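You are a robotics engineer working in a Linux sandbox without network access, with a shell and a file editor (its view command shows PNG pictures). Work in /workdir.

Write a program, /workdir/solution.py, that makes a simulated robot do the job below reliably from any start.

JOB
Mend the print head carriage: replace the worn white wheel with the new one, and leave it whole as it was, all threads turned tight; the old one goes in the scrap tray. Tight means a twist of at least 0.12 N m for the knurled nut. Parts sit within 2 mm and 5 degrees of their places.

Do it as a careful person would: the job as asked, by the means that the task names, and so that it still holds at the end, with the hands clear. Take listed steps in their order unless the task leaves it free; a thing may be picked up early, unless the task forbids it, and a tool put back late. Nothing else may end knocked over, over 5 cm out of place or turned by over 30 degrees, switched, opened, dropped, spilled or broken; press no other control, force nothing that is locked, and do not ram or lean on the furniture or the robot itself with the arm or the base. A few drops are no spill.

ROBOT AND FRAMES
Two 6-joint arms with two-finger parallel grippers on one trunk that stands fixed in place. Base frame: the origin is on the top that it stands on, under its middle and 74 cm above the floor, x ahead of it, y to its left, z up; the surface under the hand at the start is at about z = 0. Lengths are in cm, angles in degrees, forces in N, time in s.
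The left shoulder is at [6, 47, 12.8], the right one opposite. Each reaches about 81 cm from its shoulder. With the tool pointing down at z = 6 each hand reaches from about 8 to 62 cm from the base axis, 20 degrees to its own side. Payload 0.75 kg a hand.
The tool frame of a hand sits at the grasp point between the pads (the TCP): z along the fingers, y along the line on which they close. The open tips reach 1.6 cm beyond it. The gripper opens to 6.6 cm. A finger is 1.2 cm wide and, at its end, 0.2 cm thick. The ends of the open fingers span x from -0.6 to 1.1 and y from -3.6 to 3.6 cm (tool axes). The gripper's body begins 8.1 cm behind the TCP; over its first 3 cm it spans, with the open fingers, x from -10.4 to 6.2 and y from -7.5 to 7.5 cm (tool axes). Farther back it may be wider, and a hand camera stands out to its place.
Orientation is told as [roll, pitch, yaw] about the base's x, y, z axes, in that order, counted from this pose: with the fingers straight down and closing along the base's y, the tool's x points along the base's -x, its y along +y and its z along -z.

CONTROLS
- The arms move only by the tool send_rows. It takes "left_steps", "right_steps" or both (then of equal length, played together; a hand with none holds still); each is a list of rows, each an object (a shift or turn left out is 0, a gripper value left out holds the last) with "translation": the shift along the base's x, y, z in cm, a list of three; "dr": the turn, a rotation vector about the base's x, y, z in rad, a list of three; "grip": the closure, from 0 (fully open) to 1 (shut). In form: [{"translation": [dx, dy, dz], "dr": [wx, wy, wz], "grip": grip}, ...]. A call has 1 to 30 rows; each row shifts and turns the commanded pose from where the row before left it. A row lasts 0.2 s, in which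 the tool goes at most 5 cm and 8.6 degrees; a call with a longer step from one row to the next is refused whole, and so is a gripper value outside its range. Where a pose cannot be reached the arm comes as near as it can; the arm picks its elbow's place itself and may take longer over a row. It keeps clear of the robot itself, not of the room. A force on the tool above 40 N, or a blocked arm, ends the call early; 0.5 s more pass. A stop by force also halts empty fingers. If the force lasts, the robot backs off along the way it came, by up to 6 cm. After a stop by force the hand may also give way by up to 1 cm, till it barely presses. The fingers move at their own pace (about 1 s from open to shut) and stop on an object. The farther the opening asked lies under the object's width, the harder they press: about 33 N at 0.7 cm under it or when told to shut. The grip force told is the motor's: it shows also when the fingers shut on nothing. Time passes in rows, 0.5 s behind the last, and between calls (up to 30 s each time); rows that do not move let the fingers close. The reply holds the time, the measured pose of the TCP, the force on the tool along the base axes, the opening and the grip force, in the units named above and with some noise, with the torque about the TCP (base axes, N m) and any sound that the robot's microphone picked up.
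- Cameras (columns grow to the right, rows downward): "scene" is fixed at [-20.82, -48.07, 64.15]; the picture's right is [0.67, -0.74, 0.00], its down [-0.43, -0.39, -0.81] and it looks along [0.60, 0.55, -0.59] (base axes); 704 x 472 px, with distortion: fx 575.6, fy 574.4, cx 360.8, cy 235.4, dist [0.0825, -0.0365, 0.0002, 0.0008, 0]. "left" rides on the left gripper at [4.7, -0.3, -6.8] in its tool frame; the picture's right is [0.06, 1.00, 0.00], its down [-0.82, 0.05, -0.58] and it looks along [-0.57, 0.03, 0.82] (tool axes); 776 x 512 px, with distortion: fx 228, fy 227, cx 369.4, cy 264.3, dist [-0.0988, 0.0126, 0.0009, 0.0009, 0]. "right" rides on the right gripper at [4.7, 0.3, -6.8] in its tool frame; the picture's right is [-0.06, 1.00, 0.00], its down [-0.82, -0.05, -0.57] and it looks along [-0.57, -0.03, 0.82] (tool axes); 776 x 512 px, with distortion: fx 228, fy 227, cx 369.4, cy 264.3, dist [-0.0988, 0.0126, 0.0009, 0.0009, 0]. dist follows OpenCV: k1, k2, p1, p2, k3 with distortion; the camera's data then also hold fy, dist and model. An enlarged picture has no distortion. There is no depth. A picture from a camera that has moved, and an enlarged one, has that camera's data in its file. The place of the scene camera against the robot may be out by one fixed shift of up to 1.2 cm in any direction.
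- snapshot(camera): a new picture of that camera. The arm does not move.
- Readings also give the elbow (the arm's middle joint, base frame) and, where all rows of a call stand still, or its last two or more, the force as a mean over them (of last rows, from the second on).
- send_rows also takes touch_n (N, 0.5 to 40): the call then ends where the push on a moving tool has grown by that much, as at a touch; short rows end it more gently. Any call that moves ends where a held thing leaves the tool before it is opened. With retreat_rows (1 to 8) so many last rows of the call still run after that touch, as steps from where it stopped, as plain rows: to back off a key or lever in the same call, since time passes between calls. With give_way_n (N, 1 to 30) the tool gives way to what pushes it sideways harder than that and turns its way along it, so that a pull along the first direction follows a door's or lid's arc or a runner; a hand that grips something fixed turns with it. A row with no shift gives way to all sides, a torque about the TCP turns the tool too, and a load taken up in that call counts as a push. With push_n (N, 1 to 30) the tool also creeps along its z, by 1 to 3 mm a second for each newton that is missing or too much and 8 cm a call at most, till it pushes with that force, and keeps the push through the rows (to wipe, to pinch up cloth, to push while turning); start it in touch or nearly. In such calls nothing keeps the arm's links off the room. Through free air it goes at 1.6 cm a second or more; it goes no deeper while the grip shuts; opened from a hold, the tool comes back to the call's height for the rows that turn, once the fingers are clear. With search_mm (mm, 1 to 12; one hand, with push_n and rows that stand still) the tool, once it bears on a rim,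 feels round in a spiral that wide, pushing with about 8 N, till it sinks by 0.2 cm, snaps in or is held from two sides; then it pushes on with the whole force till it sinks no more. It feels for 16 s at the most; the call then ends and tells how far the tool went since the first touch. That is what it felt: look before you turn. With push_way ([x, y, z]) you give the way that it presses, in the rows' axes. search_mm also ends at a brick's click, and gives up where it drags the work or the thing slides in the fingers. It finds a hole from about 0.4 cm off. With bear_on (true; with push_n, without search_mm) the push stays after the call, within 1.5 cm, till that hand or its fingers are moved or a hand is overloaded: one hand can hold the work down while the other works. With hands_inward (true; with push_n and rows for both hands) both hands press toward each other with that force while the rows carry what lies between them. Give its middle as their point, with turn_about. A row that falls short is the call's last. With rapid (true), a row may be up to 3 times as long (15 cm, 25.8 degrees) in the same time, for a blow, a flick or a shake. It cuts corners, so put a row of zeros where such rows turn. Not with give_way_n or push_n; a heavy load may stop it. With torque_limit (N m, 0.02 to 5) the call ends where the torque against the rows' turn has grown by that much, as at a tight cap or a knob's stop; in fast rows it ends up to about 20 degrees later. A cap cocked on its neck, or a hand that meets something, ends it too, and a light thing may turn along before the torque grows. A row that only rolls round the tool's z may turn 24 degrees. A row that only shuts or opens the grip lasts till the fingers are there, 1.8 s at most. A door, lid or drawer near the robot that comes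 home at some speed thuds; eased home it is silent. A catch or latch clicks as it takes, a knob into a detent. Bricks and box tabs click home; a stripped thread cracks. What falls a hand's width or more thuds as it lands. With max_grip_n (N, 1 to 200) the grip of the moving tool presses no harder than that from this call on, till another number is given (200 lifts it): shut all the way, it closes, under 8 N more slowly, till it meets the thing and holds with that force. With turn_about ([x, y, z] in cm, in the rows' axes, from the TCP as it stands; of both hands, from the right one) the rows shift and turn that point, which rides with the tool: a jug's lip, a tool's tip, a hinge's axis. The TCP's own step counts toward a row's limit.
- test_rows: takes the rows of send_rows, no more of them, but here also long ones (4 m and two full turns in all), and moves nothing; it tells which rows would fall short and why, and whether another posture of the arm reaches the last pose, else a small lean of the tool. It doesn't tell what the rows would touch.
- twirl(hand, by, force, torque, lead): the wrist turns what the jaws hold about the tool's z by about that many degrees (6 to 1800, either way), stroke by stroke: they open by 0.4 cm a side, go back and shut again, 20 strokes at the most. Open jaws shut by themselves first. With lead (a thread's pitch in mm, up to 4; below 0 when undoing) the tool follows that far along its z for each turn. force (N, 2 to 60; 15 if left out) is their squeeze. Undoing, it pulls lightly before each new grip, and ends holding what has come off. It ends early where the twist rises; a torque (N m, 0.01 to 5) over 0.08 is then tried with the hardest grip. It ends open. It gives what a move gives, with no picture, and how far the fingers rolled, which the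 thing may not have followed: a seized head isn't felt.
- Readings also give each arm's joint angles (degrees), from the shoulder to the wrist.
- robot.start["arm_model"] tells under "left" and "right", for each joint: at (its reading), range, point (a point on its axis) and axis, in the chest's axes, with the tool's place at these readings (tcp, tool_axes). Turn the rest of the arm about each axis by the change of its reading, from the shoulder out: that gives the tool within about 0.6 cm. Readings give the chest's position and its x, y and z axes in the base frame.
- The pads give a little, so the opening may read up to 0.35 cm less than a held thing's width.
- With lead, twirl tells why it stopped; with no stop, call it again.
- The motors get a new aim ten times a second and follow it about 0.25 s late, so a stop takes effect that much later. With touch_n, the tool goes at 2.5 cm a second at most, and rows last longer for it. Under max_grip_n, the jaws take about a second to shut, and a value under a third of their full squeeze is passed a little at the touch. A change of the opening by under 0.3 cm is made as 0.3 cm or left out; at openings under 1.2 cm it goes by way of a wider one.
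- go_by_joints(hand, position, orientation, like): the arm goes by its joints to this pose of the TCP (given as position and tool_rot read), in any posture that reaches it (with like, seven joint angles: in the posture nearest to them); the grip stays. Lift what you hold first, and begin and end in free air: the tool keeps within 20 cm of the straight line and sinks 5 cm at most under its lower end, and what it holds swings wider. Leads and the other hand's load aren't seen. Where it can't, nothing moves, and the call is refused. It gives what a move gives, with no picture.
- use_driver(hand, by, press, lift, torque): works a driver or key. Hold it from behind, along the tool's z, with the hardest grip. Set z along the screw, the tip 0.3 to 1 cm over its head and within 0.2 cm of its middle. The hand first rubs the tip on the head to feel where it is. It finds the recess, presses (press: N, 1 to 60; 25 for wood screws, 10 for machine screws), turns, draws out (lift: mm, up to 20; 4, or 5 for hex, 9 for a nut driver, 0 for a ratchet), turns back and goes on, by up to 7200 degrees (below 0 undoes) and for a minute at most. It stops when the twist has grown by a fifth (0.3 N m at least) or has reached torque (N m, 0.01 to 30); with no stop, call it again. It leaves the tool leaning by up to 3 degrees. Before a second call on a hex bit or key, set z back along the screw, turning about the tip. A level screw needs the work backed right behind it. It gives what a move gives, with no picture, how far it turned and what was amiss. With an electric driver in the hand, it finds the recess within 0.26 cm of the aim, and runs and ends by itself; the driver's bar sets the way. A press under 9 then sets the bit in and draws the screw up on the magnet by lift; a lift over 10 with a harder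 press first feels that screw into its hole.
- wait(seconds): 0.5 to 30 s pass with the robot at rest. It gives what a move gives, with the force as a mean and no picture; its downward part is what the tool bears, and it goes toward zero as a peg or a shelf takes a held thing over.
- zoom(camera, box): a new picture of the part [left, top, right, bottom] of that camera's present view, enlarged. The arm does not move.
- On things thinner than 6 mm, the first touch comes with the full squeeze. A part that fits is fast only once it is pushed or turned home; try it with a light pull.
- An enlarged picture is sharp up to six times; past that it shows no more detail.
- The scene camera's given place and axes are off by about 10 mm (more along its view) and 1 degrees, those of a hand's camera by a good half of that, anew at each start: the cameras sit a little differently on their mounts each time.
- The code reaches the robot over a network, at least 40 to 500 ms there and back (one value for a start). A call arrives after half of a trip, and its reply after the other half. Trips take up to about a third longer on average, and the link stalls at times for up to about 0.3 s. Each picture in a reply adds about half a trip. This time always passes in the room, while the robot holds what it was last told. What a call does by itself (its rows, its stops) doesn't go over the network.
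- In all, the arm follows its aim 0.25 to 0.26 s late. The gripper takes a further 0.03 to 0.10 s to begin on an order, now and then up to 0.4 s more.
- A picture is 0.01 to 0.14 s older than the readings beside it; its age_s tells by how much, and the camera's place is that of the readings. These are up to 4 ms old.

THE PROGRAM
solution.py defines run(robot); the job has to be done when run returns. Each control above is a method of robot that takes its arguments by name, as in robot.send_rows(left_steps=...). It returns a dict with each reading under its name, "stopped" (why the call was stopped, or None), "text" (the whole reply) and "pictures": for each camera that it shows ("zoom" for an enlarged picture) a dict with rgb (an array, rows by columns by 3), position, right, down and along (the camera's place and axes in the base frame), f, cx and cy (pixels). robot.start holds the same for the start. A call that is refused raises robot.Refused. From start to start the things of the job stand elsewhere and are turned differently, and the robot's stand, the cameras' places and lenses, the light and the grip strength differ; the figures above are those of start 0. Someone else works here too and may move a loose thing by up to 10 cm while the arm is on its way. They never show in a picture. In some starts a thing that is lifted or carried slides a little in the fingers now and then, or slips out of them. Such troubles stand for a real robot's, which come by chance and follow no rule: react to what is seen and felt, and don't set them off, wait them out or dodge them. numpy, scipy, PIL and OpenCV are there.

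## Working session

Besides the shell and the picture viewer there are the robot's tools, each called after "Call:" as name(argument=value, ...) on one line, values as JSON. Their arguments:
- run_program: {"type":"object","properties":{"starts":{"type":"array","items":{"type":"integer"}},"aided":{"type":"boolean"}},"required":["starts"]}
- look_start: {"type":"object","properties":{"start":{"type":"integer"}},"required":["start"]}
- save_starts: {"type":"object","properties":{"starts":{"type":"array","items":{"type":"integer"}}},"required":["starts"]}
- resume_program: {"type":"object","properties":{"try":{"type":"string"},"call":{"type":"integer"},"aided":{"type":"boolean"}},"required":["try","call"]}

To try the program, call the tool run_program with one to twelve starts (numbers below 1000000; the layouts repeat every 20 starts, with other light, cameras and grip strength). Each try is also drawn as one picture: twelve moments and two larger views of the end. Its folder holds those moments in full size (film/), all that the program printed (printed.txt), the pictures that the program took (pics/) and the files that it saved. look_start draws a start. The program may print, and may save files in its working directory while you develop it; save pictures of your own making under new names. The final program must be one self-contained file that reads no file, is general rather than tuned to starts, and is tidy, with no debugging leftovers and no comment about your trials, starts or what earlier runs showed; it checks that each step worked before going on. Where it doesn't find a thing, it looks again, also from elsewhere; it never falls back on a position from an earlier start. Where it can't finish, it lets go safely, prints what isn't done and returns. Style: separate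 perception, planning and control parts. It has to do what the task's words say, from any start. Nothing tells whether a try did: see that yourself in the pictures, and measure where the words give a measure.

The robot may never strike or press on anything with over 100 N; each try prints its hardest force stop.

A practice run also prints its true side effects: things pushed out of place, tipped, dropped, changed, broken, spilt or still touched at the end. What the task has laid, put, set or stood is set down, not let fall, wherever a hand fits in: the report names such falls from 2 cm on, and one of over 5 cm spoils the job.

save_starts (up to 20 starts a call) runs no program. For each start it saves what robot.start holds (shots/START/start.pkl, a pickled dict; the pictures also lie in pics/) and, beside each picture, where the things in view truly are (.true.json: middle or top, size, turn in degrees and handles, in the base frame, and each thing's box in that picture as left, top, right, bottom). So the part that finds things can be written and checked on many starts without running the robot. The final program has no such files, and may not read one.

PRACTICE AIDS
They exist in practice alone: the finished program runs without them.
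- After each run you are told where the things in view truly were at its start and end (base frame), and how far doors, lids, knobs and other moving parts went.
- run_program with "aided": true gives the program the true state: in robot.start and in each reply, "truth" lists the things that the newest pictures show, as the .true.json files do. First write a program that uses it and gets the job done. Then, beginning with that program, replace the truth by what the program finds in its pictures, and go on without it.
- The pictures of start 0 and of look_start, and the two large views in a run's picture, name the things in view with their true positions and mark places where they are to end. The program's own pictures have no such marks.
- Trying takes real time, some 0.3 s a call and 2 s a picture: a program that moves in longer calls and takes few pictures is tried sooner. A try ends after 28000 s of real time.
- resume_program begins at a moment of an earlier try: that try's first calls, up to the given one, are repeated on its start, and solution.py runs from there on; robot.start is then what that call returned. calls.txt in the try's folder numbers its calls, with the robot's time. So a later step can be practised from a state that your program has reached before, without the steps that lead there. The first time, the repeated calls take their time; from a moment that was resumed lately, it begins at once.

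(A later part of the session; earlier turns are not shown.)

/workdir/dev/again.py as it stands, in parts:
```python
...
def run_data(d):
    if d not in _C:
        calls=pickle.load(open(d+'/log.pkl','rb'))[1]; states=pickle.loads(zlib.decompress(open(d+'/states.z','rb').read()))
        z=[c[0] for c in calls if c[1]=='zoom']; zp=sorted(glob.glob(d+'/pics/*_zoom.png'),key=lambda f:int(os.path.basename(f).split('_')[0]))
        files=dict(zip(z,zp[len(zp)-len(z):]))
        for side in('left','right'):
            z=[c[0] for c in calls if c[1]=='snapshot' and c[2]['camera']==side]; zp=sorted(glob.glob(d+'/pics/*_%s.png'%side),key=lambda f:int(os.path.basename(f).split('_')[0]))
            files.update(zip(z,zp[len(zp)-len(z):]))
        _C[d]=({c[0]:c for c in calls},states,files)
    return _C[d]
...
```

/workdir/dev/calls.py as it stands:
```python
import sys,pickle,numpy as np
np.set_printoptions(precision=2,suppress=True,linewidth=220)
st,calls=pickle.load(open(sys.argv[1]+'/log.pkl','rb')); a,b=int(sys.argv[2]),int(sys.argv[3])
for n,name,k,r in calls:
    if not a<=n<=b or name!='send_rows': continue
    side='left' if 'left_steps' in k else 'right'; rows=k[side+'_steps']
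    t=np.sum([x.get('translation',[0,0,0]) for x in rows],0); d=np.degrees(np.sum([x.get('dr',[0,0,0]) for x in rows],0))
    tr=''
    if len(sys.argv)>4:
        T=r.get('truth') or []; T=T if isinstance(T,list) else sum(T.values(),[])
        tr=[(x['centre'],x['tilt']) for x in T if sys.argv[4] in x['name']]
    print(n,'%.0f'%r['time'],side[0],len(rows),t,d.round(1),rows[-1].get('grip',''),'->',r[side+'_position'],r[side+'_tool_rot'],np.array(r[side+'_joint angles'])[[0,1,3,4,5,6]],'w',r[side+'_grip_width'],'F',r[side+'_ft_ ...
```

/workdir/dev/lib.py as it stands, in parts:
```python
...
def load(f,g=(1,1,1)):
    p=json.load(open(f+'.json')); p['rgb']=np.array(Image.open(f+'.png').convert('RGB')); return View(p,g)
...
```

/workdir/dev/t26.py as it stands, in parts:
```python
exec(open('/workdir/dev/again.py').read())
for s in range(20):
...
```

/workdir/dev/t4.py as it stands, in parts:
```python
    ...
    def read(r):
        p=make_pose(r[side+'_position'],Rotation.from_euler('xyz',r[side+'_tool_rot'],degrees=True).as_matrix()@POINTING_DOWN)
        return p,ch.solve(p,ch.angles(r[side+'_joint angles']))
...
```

```bash
cd /workdir && python3 dev/calls.py runs/022_start55 130 139 | cut -c1-220; awk '$1>=128 && $1<=138' runs/022_start55/notes.txt | cut -c1-170; python3 - <<'EOF'
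import pickle
st,calls=pickle.load(open('/workdir/runs/022_start55/log.pkl','rb'))
print(st['arm_model']['left']['range'], st['arm_model']['right']['range'])
for c in calls[131:135]: print(c[0],c[1],{k:v for k,v in c[3].items() if k not in('truth',) and not k.startswith('right')})
EOF
```

```text
130 170 l 11 [ 17.43 -20.95  -0.12] [ 1.2  0.7 -0.9]  -> [33.66, 11.56, 20.16] [0.2, -0.4, 89.9] [ 52.   18.4  70.2   0.   91.8 141.8] w 6.6 F [-7.6, 7.9, -3.9]   
133 174 l 30 [ 5.21 -3.13  7.56] [  13.5    3.9 -155.8]  -> [35.26, 10.79, 28.46] [6.4, 0.7, 50.7] [ 50.3  36.6  23.5   2.4 126.  102.2] w 6.6 F [3.1, -4.9, 4.1]   
134 174 l 20 [  7.85  -6.58 -13.43] [ 18.6  -2.8 -83.1]  -> [35.43, 10.87, 28.17] [6.6, 0.4, 49.3] [ 50.2  36.6  24.1   1.9 125.7 100.5] w 6.6 F [-5.4, 5.9, -6.4]   
137 178 l 29 [-8.84 29.15  0.47] [-18.   23.6 167.4]  -> [31.83, 13.78, 31.75] [17.1, 7.2, 127.3] [ 43.7  11.4  59.9  18.5 103.7 175.1] w 6.6 F [8.7, -8.5, 6.9]   
139 179 l 23 [-12.47 -34.89  -4.27] [ -5.5  -7.2 -11.7]  -> [31.84, 13.83, 31.73] [17.2, 7.4, 127.6] [ 43.6  11.1  60.4  18.6 103.2 175.1] w 6.6 F [8.2, -8.6, 6.8]   
129 167s scan [16. 30.] tray None
131 170s scan [34. 10.] tray None
132 170s examine nut 1 0.30 31 [48.44  3.86 -0.03]
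132 170s examine nut 1 0.20 20 [53.62  1.39  0.01]
132 170s examine failed nut 1 [array([48.91,  4.01,  0.  ]), array([53.36,  1.41,  0.  ])]
135 174s scan [48.9   4.02] tray None
136 174s examine nut 1 0.35 24 [47.49  4.54 -0.  ]
136 174s examine nut 1 0.34 25 [51.02  1.79  0.01]
136 174s examine failed nut 1 [array([47.71,  4.35,  0.  ]), array([51.45,  1.97,  0.  ])]
138 178s scan [34. 30.] tray None
[[-175.0, 175.0], [-104.0, 70.0], [0.0, 0.0], [2.0, 178.0], [-175.0, 175.0], [-105.0, 126.0], [-175.0, 175.0]] [[-175.0, 175.0], [-104.0, 70.0], [0.0, 0.0], [2.0, 178.0], [-175.0, 175.0], [-105.0, 126.0], [-175.0, 175.0]]
132 zoom {'stopped': None, '3.89 times; it has an f, cx and cy of its own': ''}
133 send_rows {'stopped': None, 'time': 173.7, 'left_position': [35.26, 10.79, 28.46], 'left_tool_rot': [6.4, 0.7, 50.7], 'left_ft_force': [3.1, -4.9, 4.1], 'left_moment': [0.05, -0.06, 0.09], 'left_grip_width': 6.6, 'left_grasp_force': 0.2, 'left_joint angles': [50.3, 36.6, 0.0, 23.5, 2.4, 126.0, 102.2], 'left_elbow': [20.49, 29.61, 33.3], 'left hand out of reach, approached as far as the arm can': 'row 11 (row 11: joint 5 at its end (1 is at the shoulder); short by 0.1 cm and 3.0 degrees)', "left joints allow a turn about the tool's z of": [270.0, -70.0], 'chest position': [0.01, -0.0, 12.8], 'chest axes': [[1.0, 0.0, 0.0], [0.0, 1.0, 0.0], [0.0, 0.0, 1.0]]}
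134 send_rows {'stopped': None, 'time': 174.5, 'left_position': [35.43, 10.87, 28.17], 'left_tool_rot': [6.6, 0.4, 49.3], 'left_ft_force': [-5.4, 5.9, -6.4], 'left_moment': [-0.03, -0.01, 0.05], 'left_grip_width': 6.6, 'left_grasp_force': 0.1, 'left_joint angles': [50.2, 36.6, 0.0, 24.1, 1.9, 125.7, 100.5], 'left_elbow': [20.49, 29.61, 33.3], 'left hand out of reach, approached as far as the arm can': 'row 1 (row 1: joint 5 at its end (1 is at the shoulder); short by 0.8 cm and 5.0 degrees)', "left joints allow a turn about the tool's z of": [270.0, -70.0], 'chest position': [0.01, -0.0, 12.8], 'chest axes': [[1.0, 0.0, 0.0], [0.0, 1.0, 0.0], [0.0, 0.0, 1.0]]}
135 zoom {'stopped': None, '2.56 times; it has an f, cx and cy of its own': ''}
```

```bash
cd /workdir && python3 - <<'EOF'
import json,glob,numpy as np,pickle
for s in range(20):
    T={}
    for f in glob.glob(f'shots/{s}/pics/*.true.json'):
        t=json.load(open(f)); t=t if isinstance(t,list) else t.get('things',t)
        for x in t:
            c=x.get('centre') or x.get('middle') or x.get('top')
            if x['name']=='wheel' and c[2]>1: continue
            T[x['name']]=(np.array(c),x.get('yaw'))
    b=T['wheel brace'][0]
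    def r(n):
        if n not in T: return '      -'
        d=T[n][0]-b; return '%5.1f %5.1f (r %4.1f a %4.0f y%4.0f)'%(*T[n][0][:2],np.hypot(*d[:2]),np.degrees(np.arctan2(d[1],d[0])),T[n][1])
    print('%2d'%s,b[:2],'W',r('wheel'),'T',r('scrap tray' if 'scrap tray' in T else 'scrap'),'L',r('carriage leaflet'))
J=[];short=0
for d in sorted(glob.glob('runs/019_*')+glob.glob('runs/020_*')):
    st,calls=pickle.load(open(d+'/log.pkl','rb'))
    for c in calls:
        if any('out of reach' in k for k in c[3]): short+=1; print(d,c[0],[v for k,v in c[3].items() if 'out of reach' in k])
        for s in('left','right'):
            if s+'_joint angles' in c[3]: J.append(c[3][s+'_joint angles'])
J=np.array(J); print(J.min(0),J.max(0),short)
EOF
```

```text
 0 [ 24. -10.] W  22.4 -24.5 (r 14.6 a  -96 y 137) T  37.1  -7.6 (r 13.3 a   10 y  36) L       -
 1 [24.  0.] W  12.6 -15.8 (r 19.5 a -126 y  82) T  31.0  11.8 (r 13.7 a   59 y  10) L  53.0  -9.3 (r 30.5 a  -18 y -89)
 2 [29. -5.] W  14.8 -10.3 (r 15.2 a -160 y  76) T  30.0  12.0 (r 17.0 a   87 y -90) L  55.2 -11.6 (r 27.0 a  -14 y-106)
 3 [29.  0.] W  45.9   5.0 (r 17.6 a   16 y -32) T  36.7  11.3 (r 13.7 a   56 y 177) L  60.8 -13.3 (r 34.5 a  -23 y -85)
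 4 [24. 10.] W  15.4  23.3 (r 15.8 a  123 y  14) T  25.0  27.0 (r 17.0 a   87 y -90) L       -
 5 [24.  0.] W  32.5  -9.0 (r 12.4 a  -47 y-155) T  25.4  12.3 (r 12.4 a   84 y 172) L  52.0   4.7 (r 28.4 a   10 y -81)
 6 [24.  5.] W  15.2  14.8 (r 13.2 a  132 y-152) T  25.0  22.0 (r 17.0 a   87 y -90) L       -
 7 [29.  0.] W  41.2   7.4 (r 14.3 a   31 y  79) T  30.0  17.0 (r 17.0 a   87 y -90) L  58.8  10.6 (r 31.6 a   20 y -98)
 8 [24.  0.] W  38.2   8.5 (r 16.5 a   31 y 159) T  25.0  17.0 (r 17.0 a   87 y -90) L  51.4  -6.1 (r 28.1 a  -13 y -90)
 9 [24.  0.] W  21.3 -15.1 (r 15.3 a -100 y 164) T  26.4  12.4 (r 12.6 a   79 y 173) L  52.8  -0.9 (r 28.8 a   -2 y -93)
10 [29. -5.] W  31.0 -21.4 (r 16.5 a  -83 y -74) T  30.0  12.0 (r 17.0 a   87 y -90) L  54.0  -7.5 (r 25.1 a   -6 y-109)
11 [29.  0.] W  24.2 -19.0 (r 19.6 a -104 y -90) T  40.4   2.4 (r 11.6 a   12 y -75) L       -
12 [24.  0.] W  16.0 -13.7 (r 15.9 a -120 y  18) T  25.0  17.0 (r 17.0 a   87 y -90) L  46.4  -5.2 (r 23.0 a  -13 y -79)
13 [29. -5.] W  14.2 -10.4 (r 15.8 a -160 y 144) T  30.0  12.0 (r 17.0 a   87 y -90) L  55.6   4.1 (r 28.1 a   19 y -77)
14 [29. -5.] W  19.4 -11.9 (r 11.8 a -144 y -49) T  30.0  12.0 (r 17.0 a   87 y -90) L  54.9   7.9 (r 28.9 a   26 y -94)
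15 [24.  5.] W  11.2  10.0 (r 13.7 a  159 y -44) T  25.0  22.0 (r 17.0 a   87 y -90) L       -
16 [29.  0.] W  28.4 -11.6 (r 11.6 a  -93 y 102) T  33.3  12.0 (r 12.7 a   70 y  81) L  55.4   1.0 (r 26.4 a    2 y -97)
17 [ 29. -10.] W  25.4 -28.5 (r 18.8 a -101 y -93) T  30.0   7.0 (r 17.0 a   87 y -90) L       -
18 [29.  5.] W  35.6  -5.4 (r 12.3 a  -58 y 150) T  30.0  22.0 (r 17.0 a   87 y -90) L  57.2  -4.4 (r 29.7 a  -18 y -98)
19 [24.  0.] W  35.3 -15.4 (r 19.1 a  -54 y -83) T  33.1  10.5 (r 13.9 a   49 y  -6) L  52.5 -10.9 (r 30.5 a  -21 y -95)
[   0.2  -42.3    0.    14.5  -26.9   35.2 -167.4] [ 89.5  68.9   0.  146.   26.1 120.3 168.6] 0
```

```bash
cd /workdir && for s in 74 49 56; do echo "## $s"; grep "truth" runs/022_start$s/notes.txt | tail -1 | sed 's/ nut\[/ N[/g; s/wheel\[/W[/g; s/, /,/g' | cut -c1-250; done; grep "examine nut 1 0" runs/022_start74/notes.txt | awk '$8>14 && $8<16.5 || $9>14 && $9<16.5' | head -8; grep "examine nut 3 0" runs/022_start56/notes.txt | head -5;  grep "examine the new\|examine failed the new" runs/022_start49/notes.txt | tail -5; grep "examine nut 2 0" runs/022_start74/notes.txt | tail -5; cat dev/mont.py
```

```text
## 74
1049 1339s    truth W[26.0,-4.9,6.0] t180 W[32.0,-2.4,6.0] t0 W[32.0,-7.6,6.0] t0 brace[29.0,-5.0,7.4] t0 d N[15.1,-10.9,1.1] t90 d N[17.8,5.1,0.7] t0 d N[32.0,-7.6,9.1] t0 W[30.3,12.2,0.9] t0
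## 49
837 1116s    truth W[20.6,-15.2,1.2] t90 W[27.0,2.5,6.0] t0 W[27.0,-2.6,6.0] t0 brace[24.0,0.0,7.4] t0 d N[13.6,-14.6,0.7] t0 d N[14.8,11.5,0.7] t0 d N[28.4,-14.5,0.7] t0 W[21.0,-0.1,6.0] t0
## 56
1184 1671s    truth W[25.7,0.0,6.6] t4 W[31.7,2.7,6.1] t4 W[31.7,-2.6,6.2] t4 brace[24.7,7.3,1.2] t172 d N[21.0,-12.1,0.7] t0 d N[27.7,10.0,1.1] t90 d N[17.4,-3.5,0.7] t180 W[36.9,11.2,0.9] t0
114 150s examine nut 1 0.32 41 [ 15.8  -11.79  -0.11]
119 155s examine nut 1 0.32 28 [ 15.9  -11.92  -0.02]
122 158s examine nut 1 0.29 33 [ 15.89 -11.74  -0.02]
125 160s examine nut 1 0.32 26 [ 15.81 -11.88  -0.07]
128 162s examine nut 1 0.29 32 [ 15.91 -11.72  -0.03]
131 165s examine nut 1 0.46 42 [ 15.83 -12.    -0.05]
134 167s examine nut 1 0.32 36 [ 15.88 -11.7    0.  ]
137 170s examine nut 1 0.24 23 [ 15.87 -11.91   0.05]
594 872s examine nut 3 0.45 35 [ 46.96 -11.47   0.05]
597 878s examine nut 3 0.15 19 [ 47.18 -15.79   0.01]
597 878s examine nut 3 0.17 17 [48.18 -7.22  0.01]
606 890s examine nut 3 0.10 10 [ 34.16 -37.22   0.04]
609 892s examine nut 3 0.12 13 [ 34.14 -37.27  -0.05]
32 27s examine the new wheel 0.95 256 [ 20.89 -14.64   0.3 ]
671 852s examine the new wheel 0.90 303 [ 20.9  -14.4    0.29]
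673 854s examine the new wheel 0.86 293 [ 20.96 -14.42   0.21]
675 855s examine the new wheel 0.82 272 [ 20.95 -14.43   0.18]
923 1172s examine nut 2 0.66 73 [ 27.86 -19.11  -0.24]
930 1180s examine nut 2 0.66 62 [ 31.33 -24.21  -0.18]
934 1184s examine nut 2 0.61 65 [ 31.27 -24.07  -0.13]
936 1186s examine nut 2 0.84 105 [ 31.32 -24.12   0.11]
938 1188s examine nut 2 0.90 113 [ 31.29 -24.1    0.05]
import sys,cv2,numpy as np
out=sys.argv[1]; cols=int(sys.argv[2]); sc=float(sys.argv[3]); fs=sys.argv[4:]
ims=[]
for f in fs:
    im=cv2.imread(f); im=cv2.resize(im,(int(776*sc),int(512*sc)),interpolation=cv2.INTER_AREA)
    cv2.putText(im,'/'.join(f.split('/')[-3:]).replace('pics/','')[-34:-4],(3,14),0,0.45,(0,255,255),1); ims.append(im)
while len(ims)%cols: ims.append(np.zeros_like(ims[0]))
cv2.imwrite(out,np.vstack([np.hstack(ims[i:i+cols]) for i in range(0,len(ims),cols)]))
```

```bash
cd /workdir && awk '$3=="examine" && $4=="nut" {if ((($8+0>16.4&&$8+0<18.4)||($9+0>16.4&&$9+0<18.4))) print}' runs/022_start56/notes.txt | head -6; grep "examine nut" runs/022_start56/notes.txt | grep "\[ *1[678]\.\|\[ *2[78]\." | head -12; grep "examine the brace" runs/022_start56/notes.txt | tail -4; python3 dev/mont.py view/a.png 3 0.6 runs/022_start74/v0114_examine.jpg runs/022_start74/v0131_examine.jpg runs/022_start74/v0930_examine.jpg runs/022_start74/v0934_examine.jpg runs/022_start74/v0936_examine.jpg runs/022_start74/v0938_examine.jpg
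```

```text
1173 1648s examine the brace 0.61 155 [25.38  7.17 -0.54]
1176 1660s examine the brace 0.86 146 [25.3   6.98 -0.42]
1181 1666s examine the brace 0.71 116 [25.24  7.02 -0.44]
1189 1677s examine the brace 0.54 117 [22.13  5.66 -0.32]
```

View /workdir/view/a.png

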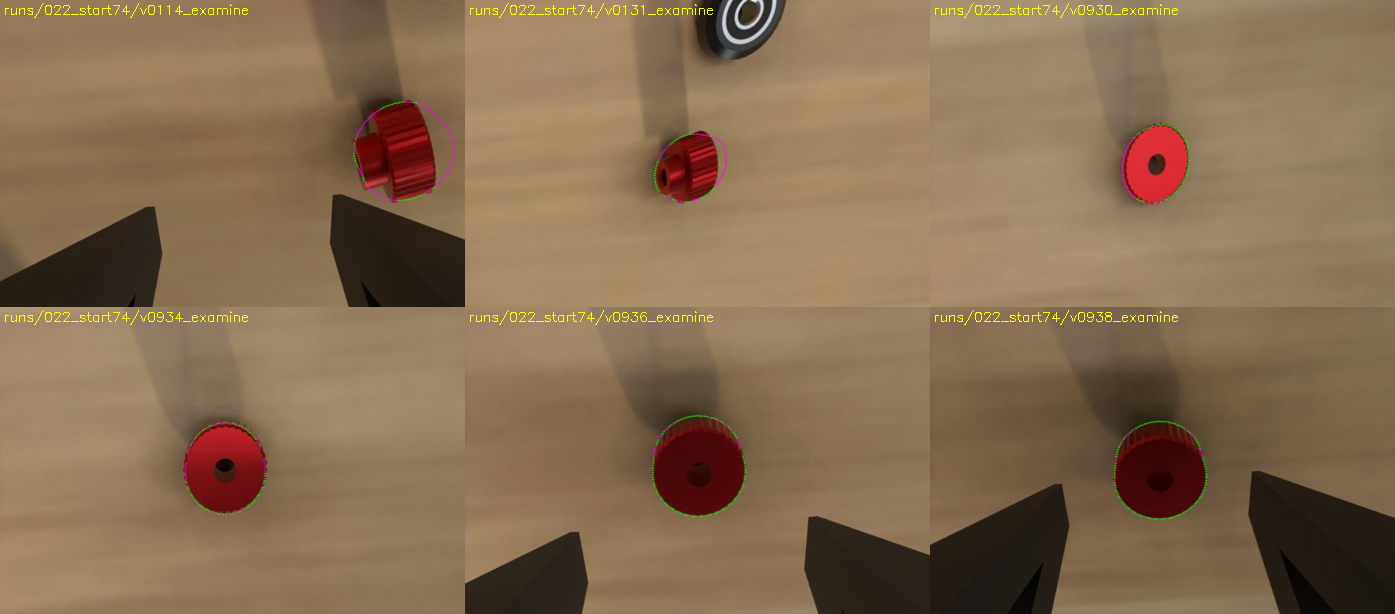

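```bash
cd /workdir && python3 - <<'EOF'
exec(open('/workdir/dev/again.py').read())
S=[];Z={'nut':[],'the':[]};R=[]
for d in sorted(glob.glob('runs/019_*')+glob.glob('runs/020_*')):
    st=pickle.loads(zlib.decompress(open(d+'/states.z','rb').read()))
    S+=[a['sag'] for s in st.values() for a in s['arms']]
    for l in open(d+'/notes.txt'):
        w=l.split()
        if len(w)>4 and w[2]=='examine' and w[3]=='nut': Z['nut'].append(float(l.split('[')[1].split(']')[0].split()[2]))
        if len(w)>4 and w[2]=='examine' and w[4]=='brace': Z['the'].append(float(l.split('[')[1].split(']')[0].split()[2]))
        if len(w)>4 and w[2] in('pick','lay'): R.append((float(w[w.index('room')+1]),float(w[-1]),d[-7:],w[2],w[3]+w[4]))
S=np.array(S); print(S.min(0),S.max(0))
for k in Z: print(k,len(Z[k]),np.percentile(Z[k],[0,1,5,50,95,99,100]))
print(sorted(R)[:6]); print(sorted(R,key=lambda r:r[1])[:6])
c=list(st.values())[0]['arms'][0]['chain']; print(c['points'],c['rest'],c['span'],c['hand'])
EOF
```

```text
[ -1.07  -2.19 -38.55  -0.42  -1.06  -1.06] [ 1.01 17.74  1.07  0.41 12.81  2.6 ]
nut 257 [-0.27 -0.23 -0.17  0.09  0.23  0.26  0.3 ]
the 87 [-0.21 -0.19 -0.13  0.04  0.23  0.29  0.32]
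[(-1.77, 3.64, 'start76', 'pick', 'thenew'), (-1.63, 3.64, 'start56', 'pick', 'thenew'), (-0.77, 3.67, 'start58', 'pick', 'thenew'), (-0.54, 2.88, 'start65', 'pick', 'thenew'), (0.2, 3.73, 'start51', 'lay', 'theworn'), (0.34, 1.7, 'start54', 'lay', 'theworn')]
[(0.56, 1.6, 'start42', 'lay', 'theworn'), (0.34, 1.7, 'start54', 'lay', 'theworn'), (0.68, 1.74, 'start50', 'lay', 'theworn'), (0.36, 1.74, 'start74', 'lay', 'theworn'), (1.09, 1.76, 'start57', 'lay', 'theworn'), (0.48, 1.78, 'start53', 'lay', 'theworn')]
[[ 6.   47.01  8.02]
 [ 6.   47.01 12.82]
 [15.61 34.65 39.1 ]
 [27.54 19.31 43.84]
 [33.5  11.64 46.21]
 [33.23 11.99 26.24]] [ 52.13  19.57  56.71   0.04 105.   -51.73] 60.591267789427604 19.974891739381217
```

```bash
cd /workdir; ls; wc -l src/*; cat dev/build.py; cat dev/sub.py; cat dev/x3.py
```

```text
dev
final_021.py
pics
runs
shots
solution.py
src
src_017
src_019
src_021
start0
view
   76 src/00_head.py
  105 src/10_model.py
  228 src/20_fit.py
  151 src/25_find.py
  236 src/30_bench.py
  259 src/40_arm.py
  218 src/45_eyes.py
  541 src/50_job.py
   53 src/60_run.py
 1867 total
"""build.py final | build.py dev [extra.py]"""
import sys,glob,re
mode=sys.argv[1]
text=''.join(open(f).read() for f in sorted(glob.glob('/workdir/src/*.py')))
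if mode=='final':
    text=re.sub(r'(?ms)^[ ]*#DEV\n.*?^[ ]*#END\n','',text)
else:
    text+='\n'+open('/workdir/dev/hooks.py').read()
    for f in sys.argv[2:]: text+='\n'+open(f).read()
compile(text,'solution.py','exec')
open('/workdir/solution.py','w').write(text)
print(len(text.splitlines()),'lines')
def sub(path, old, new):
    path='/workdir/src/'+path
    s=open(path).read()
    assert s.count(old)==1, (path, old, s.count(old))
    open(path,'w').write(s.replace(old,new))
# emulate slips: the fingers open a little for a moment in the middle of a carry
import random
DROPPED=set(); _play=Arm.play; RND=random.Random()
def play(self,rows):
    part=JOB[0].bench.held
    if not DROPPED and not hasattr(RND,'ok'): RND.seed(int(ROBOT[0].start['right_position'][0]*100)); RND.ok=1
    if part is not None and part.name not in DROPPED and len(rows)>=8 and part.name in WHICH and RND.random()<0.7:
        DROPPED.add(part.name); rows=[dict(r) for r in rows]; k=RND.randrange(0,len(rows)-5)
        rows[k]['grip']=1-(part.kind.width+0.4)/WIDE_OPEN; rows[k+4]['grip']=1.0
        r=_play(self,rows); note('DROP',part.name,k,len(rows),self.opening,self.reply.get('sound','')); return r
    return _play(self,rows)
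Arm.play=play
WHICH=('the worn wheel','the new wheel','the brace','nut 1','nut 2','nut 3')
_checkpoint=checkpoint
def checkpoint(what):
    _checkpoint(what)
    t=None
    for c in ROBOT[0].calls[::-1]:
        if c[3].get('truth'): t=c[3]['truth']; break
    if t and what.startswith(('pick up','find')):
        t=t if isinstance(t,list) else sum(t.values(),[])
        note('   truth',' '.join('%s%s t%s'%(x['name'][-5:],x['centre'],x['tilt']) for x in t if x['name'] in('wheel','worn white wheel','knurled nut','wheel brace')))
```

```bash
cd /workdir; python3 dev/build.py final; cmp solution.py final_021.py && echo same; cat src/00_head.py src/10_model.py
```

```text
1759 lines
same
import collections
import copy

import cv2
import numpy as np
from scipy.spatial import ConvexHull
from scipy.spatial.transform import Rotation


# ----------------------------------------------------------------------------
# Geometry (lengths in cm; a pose is a 4 x 4 matrix)
# ----------------------------------------------------------------------------

def make_pose(position=(0, 0, 0), rotation=None):
    pose = np.eye(4)
    pose[:3, 3] = position
    if rotation is not None:
        pose[:3, :3] = rotation
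    return pose


def turn(vector):
    """Rotation matrix of a rotation vector (rad)."""
    return cv2.Rodrigues(np.array(vector, float))[0]


def turn_vector(rotation):
    return Rotation.from_matrix(rotation).as_rotvec()


def about_z(degrees):
    return turn([0, 0, np.radians(degrees)])


def inverse(pose):
    return make_pose(-pose[:3, :3].T @ pose[:3, 3], pose[:3, :3].T)


def carry(pose, points):
    return np.asarray(points, float) @ pose[:3, :3].T + pose[:3, 3]


def gap_between(start, goal):
    """Shift and rotation vector that lead from one pose to another."""
    return np.r_[goal[:3, 3] - start[:3, 3], turn_vector(goal[:3, :3] @ start[:3, :3].T)]


def length(vector):
    return float(np.linalg.norm(vector))


def wrap(degrees, period=360.0):
    return (degrees + period / 2) % period - period / 2


def heading(pose):
    """Direction of a pose's x axis about the vertical, in degrees."""
    return float(np.degrees(np.arctan2(pose[1, 0], pose[0, 0])))


def lean(pose):
    """Angle between a pose's z axis and the vertical line, in degrees."""
    return float(np.degrees(np.arccos(min(1.0, abs(pose[2, 2])))))



POINTING_DOWN = np.diag([-1.0, 1.0, -1.0])


def tool_pose(position, yaw):
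    """Pose of a tool that points straight down."""
    return make_pose(position, about_z(yaw) @ POINTING_DOWN)


def tool_yaw(pose):
    return wrap(heading(pose) + 180)

# ----------------------------------------------------------------------------
# Shapes of the things of the job
# ----------------------------------------------------------------------------

TABLE, ORANGE, TEAL, RED, METAL, BLACK, UNKNOWN = range(7)
PAINT_COLOURS = {TABLE: (180, 150, 110), ORANGE: (195, 110, 25), TEAL: (20, 115, 115), RED: (165, 25, 35),
                 METAL: (140, 143, 148), BLACK: (30, 30, 32), UNKNOWN: (100, 100, 100)}


class Solid:
    """A convex piece of one paint. The outline of a traced one is used for fitting."""

    def __init__(self, corners, paint, traced=True):
        self.corners, self.paint, self.traced = np.array(corners, float), paint, traced
        self.faces = np.unique(np.round(ConvexHull(self.corners).equations, 6), axis=0)

    def placed(self, pose, **changes):
        twin = copy.copy(self)
        normals = self.faces[:, :3] @ pose[:3, :3].T
        twin.corners = carry(pose, self.corners)
        twin.faces = np.c_[normals, self.faces[:, 3] - normals @ pose[:3, 3]]
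        vars(twin).update(changes)
        return twin


def placed(solids, pose, **changes):
    return [solid.placed(pose, **changes) for solid in solids]


def corners_of(solids):
    return np.concatenate([solid.corners for solid in solids])


def block(xs, ys, zs, paint, traced=True):
    return Solid([(x, y, z) for x in xs for y in ys for z in zs], paint, traced)


def circle(radius, height, count=32, at=(0, 0)):
    angles = np.arange(count) * 2 * np.pi / count
    return np.c_[at[0] + radius * np.cos(angles), at[1] + radius * np.sin(angles), np.full(count, height)]


def drum(profile, paint, at=(0, 0), traced=True):
    """A round piece, given as (radius, height) pairs."""
    return Solid(np.concatenate([circle(r, z, at=at) for r, z in profile]), paint, traced)


# Each part's frame has its origin at the middle of its underside. The cradle and the
# carriage share an origin on the table; x runs from the single stud to the pair.
STUDS = np.array([(-3.0, 0.0), (3.0, -2.6), (3.0, 2.6)])
STUD_TOP, WHEEL_SEAT, BRACE_SEAT = 9.5, 5.5, 6.52
NUT_SEAT, NUT_FREE, THREAD_PITCH = 8.36, 8.83, 0.08
WHEEL_RADIUS, WHEEL_HEIGHT = 1.2, 1.02
NUT_RADIUS, NUT_HEIGHT, NUT_HEAD = 1.022, 1.42, 0.57
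BRACE_HEIGHT, BRACE_BAR, BRACE_WIDTH = 1.85, 0.9, 1.58

CRADLE = [block((-5.8, 5.8), (-6.19, 6.19), (0, 0.43), ORANGE)] + [
    piece for a in (-1, 1) for b in (-1, 1) for piece in (
        block((a * 3.45, a * 5.01), (b * 3.03, b * 4.6), (0.43, 4.39), ORANGE),
        block((a * 4.48, a * 5.01), (b * 3.03, b * 4.6), (4.39, 5.02), ORANGE),
        block((a * 3.45, a * 5.01), (b * 4.07, b * 4.6), (4.39, 5.02), ORANGE))]
CARRIAGE = [block((-4.35, 4.35), (-3.94, 3.94), (4.39, 4.76), METAL),
            block((-4.4, 3.0), (-2.3, 2.3), (1.1, 4.39), UNKNOWN, traced=False)] + [
    drum(profile, METAL, stud) for stud in STUDS
    for profile in ([(0.47, 4.76), (0.47, WHEEL_SEAT)], [(0.25, WHEEL_SEAT), (0.25, 9.35), (0.15, STUD_TOP)])]
WHEEL_PROFILE = [(0.94, 0), (WHEEL_RADIUS, 0.24), (WHEEL_RADIUS, 0.77), (0.94, WHEEL_HEIGHT)]
RINGS = [(0.8, METAL), (0.678, BLACK), (0.424, METAL), (0.28, UNKNOWN)]
BEARING = [drum([(radius, 1.027 + 0.003 * layer), (radius, 1.028 + 0.003 * layer)], paint, traced=paint != UNKNOWN)
           for layer, (radius, paint) in enumerate(RINGS)]
SHADED_BEARING = placed(BEARING[:1], np.eye(4), paint=BLACK)
WHEEL = [drum(WHEEL_PROFILE, BLACK)] + BEARING
WORN_WHEEL = [drum(WHEEL_PROFILE, METAL)] + BEARING
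NUT = [drum([(0.58, 0), (0.58, NUT_HEAD)], RED), drum([(NUT_RADIUS, NUT_HEAD), (NUT_RADIUS, NUT_HEIGHT)], RED)]
BRACE = [block((-2.4, 3.0), (-0.79, 0.79), (BRACE_BAR, 1.83), TEAL),
         block((2.21, 3.79), (-1.98, 1.98), (BRACE_BAR, 1.83), TEAL)] + [
    drum(profile, TEAL, stud) for stud in STUDS
    for profile in ([(0.51, 0), (0.51, 0.84)], [(0.905, 0.84), (0.905, BRACE_HEIGHT)])]

TRAY_FLOOR, TRAY_RIM = 0.4, 2.2
TRAY = [block((-5.5, 5.5), (-4.25, 4.25), (0, TRAY_FLOOR), RED)] + [
    wall for side in (-1, 1) for wall in (block((side * 5.2, side * 5.5), (-4.25, 4.25), (0, TRAY_RIM), RED),
                                          block((-5.5, 5.5), (side * 3.95, side * 4.25), (0, TRAY_RIM), RED))]

FINGER_REACH, PAD_MIDDLE, WIDE_OPEN = 1.6, 0.27, 6.6
FINGER_END = [(x, y, FINGER_REACH) for x in (-0.17, 0.833) for y in (-0.007, 0.164)]
FINGER_MIDDLE = [(x, y, -1.5) for x in (-1.27, 1.423) for y in (0.301, 1.584)]
FINGER_ROOT = [(x, y, -4.8) for x in (-2.5, 2.1) for y in (0.55, 4.5)]
FINGER = [Solid(FINGER_END + FINGER_MIDDLE, BLACK), Solid(FINGER_MIDDLE + FINGER_ROOT, BLACK, traced=False)]

# paint: the main colour; width: between the fingers; tips: how far above its underside the fingertips
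# end in a grip; seat: the height of its underside on the carriage; search: how far its edges are sought;
# shaded: how it looks where its bright metal mirrors the dark hand.
Kind = collections.namedtuple("Kind", "solids paint width height radius tips seat round search shaded", defaults=[None])
NUTS = Kind(NUT, RED, 2 * NUT_RADIUS, NUT_HEIGHT, NUT_RADIUS, 0.66, NUT_SEAT, True, 0.35)
WHEELS = Kind(WHEEL, BLACK, 2 * WHEEL_RADIUS, WHEEL_HEIGHT, WHEEL_RADIUS, 0.15, WHEEL_SEAT, True, 0.17)
WORN_WHEELS = WHEELS._replace(solids=WORN_WHEEL, paint=METAL, shaded=WORN_WHEEL[:1] + SHADED_BEARING)
BRACES = Kind(BRACE, TEAL, BRACE_WIDTH, BRACE_HEIGHT, 4.9, 0.7, BRACE_SEAT, False, 0.6)


def fingers(opening):
    """Both fingers in the tool's frame."""
    return [solid for side in (-1, 1)
            for solid in placed(FINGER, make_pose((0, side * opening / 2, 0), np.diag([1.0, side, 1.0])))]
```

```bash
cd /workdir; cat src/40_arm.py
```

```text
# ----------------------------------------------------------------------------
# Control: one arm
# ----------------------------------------------------------------------------

class Mishap(Exception):
    """A step did not work out."""


def rows_between(start, goal):
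    """As few rows as may lead from one commanded pose to another."""
    gap = gap_between(start, goal)
    rolling = length(gap[:3]) < 1e-4 and length(goal[:3, 2] - start[:3, 2]) < 1e-5
    count = int(max(1, np.ceil(length(gap[:3]) / 4.9), np.ceil(np.degrees(length(gap[3:])) / (23.5 if rolling else 8.5))))
    return [{"translation": (gap[:3] / count).tolist(), "dr": (gap[3:] / count).tolist()}] * count


class Kinematics:
    """The six turning joints of an arm, in the base frame. Angles are in degrees; the last one grows
    as the tool turns the way that tightens a nut."""

    JOINTS = [0, 1, 3, 4, 5, 6]

    def __init__(self, start, side):
        model = start["arm_model"][side]
        chest = make_pose(start["chest position"], np.array(start["chest axes"], float).T)
        self.signs = np.r_[np.ones(5), np.sign(np.dot(model["axis"][-1], model["tool_axes"][2]))]
        self.rest = self.angles(model["at"])
        self.points = carry(chest, np.array(model["point"])[self.JOINTS])
        axes = np.array(model["axis"], float)[self.JOINTS] @ chest[:3, :3].T
        self.axes = axes * (self.signs / np.linalg.norm(axes, axis=1))[:, None]
        tool = chest[:3, :3] @ np.array(model["tool_axes"], float).T
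        self.tool = make_pose(carry(chest, model["tcp"]), Rotation.from_matrix(tool).as_matrix())
        self.points[5], self.axes[5] = self.tool[:3, 3], self.tool[:3, 2]
        self.shoulder = self.points[1]
        self.span = length(self.points[2] - self.points[1]) + length(self.points[4] - self.points[2])
        self.hand = length(self.tool[:3, 3] - self.points[4])

    def angles(self, readings):
        return np.array(readings, float)[self.JOINTS] * self.signs

    def forward(self, joints):
        """Tool pose, and its change per degree of each joint."""
        pose, lines = np.eye(4), []
        for point, axis, angle in zip(self.points, self.axes, np.radians(joints - self.rest)):
            lines.append((carry(pose, point), pose[:3, :3] @ axis))
            pose = pose @ make_pose(point, turn(axis * angle)) @ make_pose(-point)
        pose = pose @ self.tool
        points, axes = np.array(lines).transpose(1, 0, 2)
        return pose, np.radians(np.c_[np.cross(axes, pose[:3, 3] - points), axes].T)

    def solve(self, pose, near):
        joints = np.array(near, float)
        scale = np.array([1, 1, 1, 20, 20, 20.0])
        for _ in range(40):
            now, slope = self.forward(joints)
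            slope, gap = slope * scale[:, None], gap_between(now, pose) * scale
            step = np.linalg.solve(slope.T @ slope + 1e-5 * np.eye(6), slope.T @ gap)
            joints += step * min(1.0, 15 / max(np.abs(step).max(), 1e-9))
            if np.abs(step).max() < 1e-3:
                break
        return joints


class Arm:
    """An arm that is steered by true poses.

    The readings are off by an offset in each joint and a shift of the base; both are learnt from
    pictures. Each joint sticks within a dead band of its aim, so the aim leads the wanted motion."""

    DEAD_BAND = np.array([0.27, 0.65, 0.24, 0.05, 0.0, 0.5])
    FIRST_SAG = np.array([0, -1.2, 0, 0, 0, 0])
    SAG_GAIN = np.array([0.5, 0.5, 0.5, 0.35, 0.35, 0.2])
    ALL, UPPER_ARM = [0, 1, 2, 3, 4, 5], [1, 2]
    WRIST, ELBOW, SHOULDER = [3, 4, 5], [2, 3, 4, 5], [1, 3, 4, 5]
    FIRST_DOUBT = np.array([3.0, 1.5, 1.5, 2.5, 2.5, 2.5, 1.2, 1.2, 0.3])
    DRIFT = np.array([0.02, 0.03, 0.03, 0.03, 0.03, 0.03, 0.01, 0.01, 0.01])

    def __init__(self, robot, side):
        self.robot, self.side = robot, side
        self.chain = Kinematics(robot.start, side)
        self.lens = robot.start["pictures"][side]
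        self.errors, self.doubt = np.zeros(9), np.diag(self.FIRST_DOUBT ** 2)
        self.note(robot.start)
        self.sag = self.FIRST_SAG
        self.command, self.anchored = self.chain.forward(self.joints + self.sag)[0], False
        self.mount = inverse(self.chain.forward(self.joints)[0]) @ View(self.lens).read
        self.last_fix, self.gains = self.joints, np.ones(3)

    def note(self, reply):
        self.reply = reply
        angles = Rotation.from_euler("xyz", self.reading("tool_rot"), degrees=True)
        read = make_pose(self.reading("position"), angles.as_matrix() @ POINTING_DOWN)
        self.joints = self.chain.solve(read, self.chain.angles(self.reading("joint angles")))
        self.opening = float(self.reading("grip_width"))
        return reply

    def reading(self, name):
        return self.reply[self.side + "_" + name]

    def pose_at(self, joints):
        return make_pose(self.errors[6:]) @ self.chain.forward(joints + self.errors[:6])[0]

    def joints_for(self, pose, near):
        return self.chain.solve(make_pose(-self.errors[6:]) @ pose, near + self.errors[:6]) - self.errors[:6]

    @property
    def pose(self):
        return self.pose_at(self.joints)

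    @property
    def camera(self):
        return self.pose @ self.mount

    def spare_reach(self, pose):
        """How far the arm is from being stretched out at this tool pose."""
        wrist = pose[:3, 3] - self.chain.hand * pose[:3, 2] - self.errors[6:]
        return self.chain.span - length(wrist - self.chain.shoulder)

    def bearing(self, pose):
        """Direction from the shoulder to a pose: the tool's yaw with the wrist at its middle."""
        x, y, _ = pose[:3, 3] - self.errors[6:] - self.chain.shoulder
        return float(np.degrees(np.arctan2(y, x)))

    def wrist_at(self, pose):
        return wrap(self.bearing(pose) - tool_yaw(pose) - self.errors[5])

    def within_reach(self, pose, spare=2.0):
        """The pose, leant outward about the TCP as far as the arm needs to reach it."""
        axis = about_z(self.bearing(pose)) @ [0, -1, 0]
        for angle in range(0, 46):
            leant = make_pose(pose[:3, 3], turn(np.radians(angle) * axis) @ pose[:3, :3])
            if self.spare_reach(leant) >= spare:
                break
        return leant

    def learn(self, pose, spread):
        """Take in a measured true pose of the tool; `spread` is the covariance of its shift and turn."""
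        travelled = np.abs(self.joints - self.last_fix)[:5].sum()
        doubt = self.doubt + np.diag(self.DRIFT ** 2) * (1 + travelled / 10)
        slope = np.c_[self.chain.forward(self.joints + self.errors[:6])[1], np.eye(6, 3)]
        gain = doubt @ slope.T @ np.linalg.inv(slope @ doubt @ slope.T + spread)
        before = self.errors
        for _ in range(3):
            self.errors = before + gain @ (gap_between(self.pose, pose) + slope @ (self.errors - before))
        self.doubt, self.last_fix = doubt - gain @ slope @ doubt, self.joints

    def zoom(self, points, margin=0.0):
        """An enlarged view of these true points, with a margin in cm."""
        local = carry(inverse(self.camera), points)
        depth = np.maximum(local[:, 2:], 2.0)
        flat = np.concatenate([(local[:, :2] + side * margin) / depth for side in (-1, 1)]).clip(-1.6, 1.6)
        square = (flat ** 2).sum(axis=1, keepdims=True)
        bent = flat * (1 + self.lens["dist"][0] * square + self.lens["dist"][1] * square ** 2)
        pixels = bent * self.lens["f"] + [self.lens["cx"], self.lens["cy"]]
        size = np.array(self.lens["rgb"].shape[1::-1])
        half = size * np.clip((np.ptp(pixels, axis=0) / size).max(), 1 / 6, 0.98) / 2
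        middle = np.clip((pixels.min(axis=0) + pixels.max(axis=0)) / 2, half, size - half)
        box = [int(round(value)) for value in (*(middle - half), *(middle + half))]
        return View(self.robot.zoom(camera=self.side, box=box)["pictures"]["zoom"], self.gains)

    def snapshot(self):
        return View(self.robot.snapshot(camera=self.side)["pictures"][self.side], self.gains)

    def anchor(self):
        """In free air, make sure of the commanded pose: the rows only ever change it."""
        angles = Rotation.from_matrix(self.command[:3, :3] @ POINTING_DOWN).as_euler("xyz", degrees=True)
        self.note(self.robot.go_by_joints(hand=self.side, position=self.command[:3, 3].tolist(),
                                          orientation=angles.tolist(), like=list(self.reading("joint angles"))))
        self.anchored = True

    def play(self, rows):
        """Send rows; tells why they were stopped, which sets the commanded pose to the measured one."""
        stop = self.note(self.robot.send_rows(**{self.side + "_steps": rows}))["stopped"]
        if stop:
            self.command, self.anchored = self.chain.forward(self.joints)[0], False
            #DEV
            note('stop', stop)
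            #END
        return stop

    def send(self, aims, free=ALL):
        """Play one row for each aim (joint angles). The joints that are free to follow show how much they sag."""
        poses = [self.command] + [self.chain.forward(aim + self.sag)[0] for aim in aims]
        rows = [row for start, goal in zip(poses, poses[1:]) for row in rows_between(start, goal)]
        before = self.joints
        for first in range(0, len(rows), 30):
            stop = self.play(rows[first:first + 30])
            if stop:
                raise Mishap(stop)
        self.command, slack, moved = poses[-1], aims[-1] - self.joints, self.joints - before
        one_way = (np.abs(moved) > 0.08) & np.all(np.diff(aims, axis=0) * np.sign(moved) > -0.02, axis=0)
        friction = np.where(one_way, np.sign(moved) * self.DEAD_BAND, slack.clip(-self.DEAD_BAND, self.DEAD_BAND))
        self.sag = self.sag + np.isin(range(6), free) * self.SAG_GAIN * (slack - friction)

    def follow(self, poses, lead=1.0, free=ALL):
        """Lead the tool through true poses, one for each row."""
        path = [self.joints]
        for pose in poses:
            path.append(self.joints_for(pose, path[-1]))
        aims = []
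        for index in range(1, len(path)):
            way = path[index] - path[max(0, index - 4)]
            aims.append(path[index] + lead * self.DEAD_BAND * np.clip(way / 0.06, -1, 1))
        self.send(aims, free)

    def line(self, start, goal, step):
        """Poses along a straight line; the wrist turns the way that its range allows."""
        gap = gap_between(start, goal)
        spin = wrap(self.bearing(goal) - self.bearing(start)) - (self.wrist_at(goal) - self.wrist_at(start))
        rest = turn_vector(about_z(-spin) @ goal[:3, :3] @ start[:3, :3].T)
        count = int(max(1, np.ceil(length(gap[:3]) / step), np.ceil((abs(spin) + np.degrees(length(rest))) / 7)))
        return [make_pose(start[:3, 3] + share * gap[:3], about_z(share * spin) @ turn(share * rest) @ start[:3, :3])
                for share in np.arange(1, count + 1) / count]

    def move(self, *goals, step=2.5, free=ALL):
        """Go through these true poses along straight lines."""
        stops = [self.pose, *goals]
        self.follow([pose for a, b in zip(stops, stops[1:]) for pose in self.line(a, b, step)], free=free)

    def nudge(self, goal, joints, tip=(0, 0, 0), rows=1, free=ALL):
        """Bring a point of the tool to its goal by some joints alone, at the cost of a slight lean.

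        The wrist by itself leaves the height as it is."""
        slope = self.chain.forward(self.joints + self.errors[:6])[1]
        slope[:3] += np.cross(slope[3:].T, self.pose[:3, :3] @ tip).T
        gap = np.r_[carry(goal, tip) - carry(self.pose, tip), gap_between(self.pose, goal)[3:]]
        wanted = [0, 1, 5] if len(joints) == 3 else [0, 1, 2, 5]
        step = np.zeros(6)
        step[joints] = np.linalg.solve(slope[wanted][:, joints], gap[wanted]).clip(-2.5, 2.5)
        lead = self.DEAD_BAND * np.clip(step / 0.06, -1, 1)
        self.send([self.joints + lead + step * (row + 1) / rows for row in range(rows)], free)

    def settle(self, goal, within=0.05, tries=6, tip=(0, 0, 0)):
        """Correct the pose until a point of the tool rests at its goal; gives how far aside it still is."""
        for attempt in range(tries + 1):
            miss = carry(goal, tip) - carry(self.pose, tip)
            aside, askew = length(miss[:2]), np.degrees(length(gap_between(self.pose, goal)[3:]))
            if attempt == tries or (aside < within and abs(miss[2]) < 0.15 and askew < 1.3):
                return aside
            if length(miss) > 0.45 or askew >= 1.3:
                self.move(goal, step=0.5)
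            else:
                self.nudge(goal, self.WRIST if abs(miss[2]) < 0.15 else self.ELBOW, tip)

    def roll_to(self, wrist, step=23.0, gripping=False):
        """Turn the last joint alone; a hand that grips bears down lightly meanwhile. Gives the twist (N m)."""
        count = int(max(np.ceil(abs(wrist - self.joints[5]) / step), 1))
        press = np.array([0, self.DEAD_BAND[1] + 0.2, 0, 0, 0, 0]) * gripping
        aims = [np.r_[self.joints[:5], angle] for angle in np.linspace(self.joints[5], wrist, count + 1)]
        self.send([aim + press for aim in aims] + aims[-1:] * gripping, [] if gripping else self.ALL)
        return -float(np.dot(self.reading("moment"), self.chain.forward(self.joints)[0][:3, 2]))

    def rest(self):
        """Hold still, with no pull on any joint."""
        self.send([self.joints], [])

    def open_to(self, opening):
        self.play([{"grip": float(np.clip(1 - opening / WIDE_OPEN, 0, 1))}])
```

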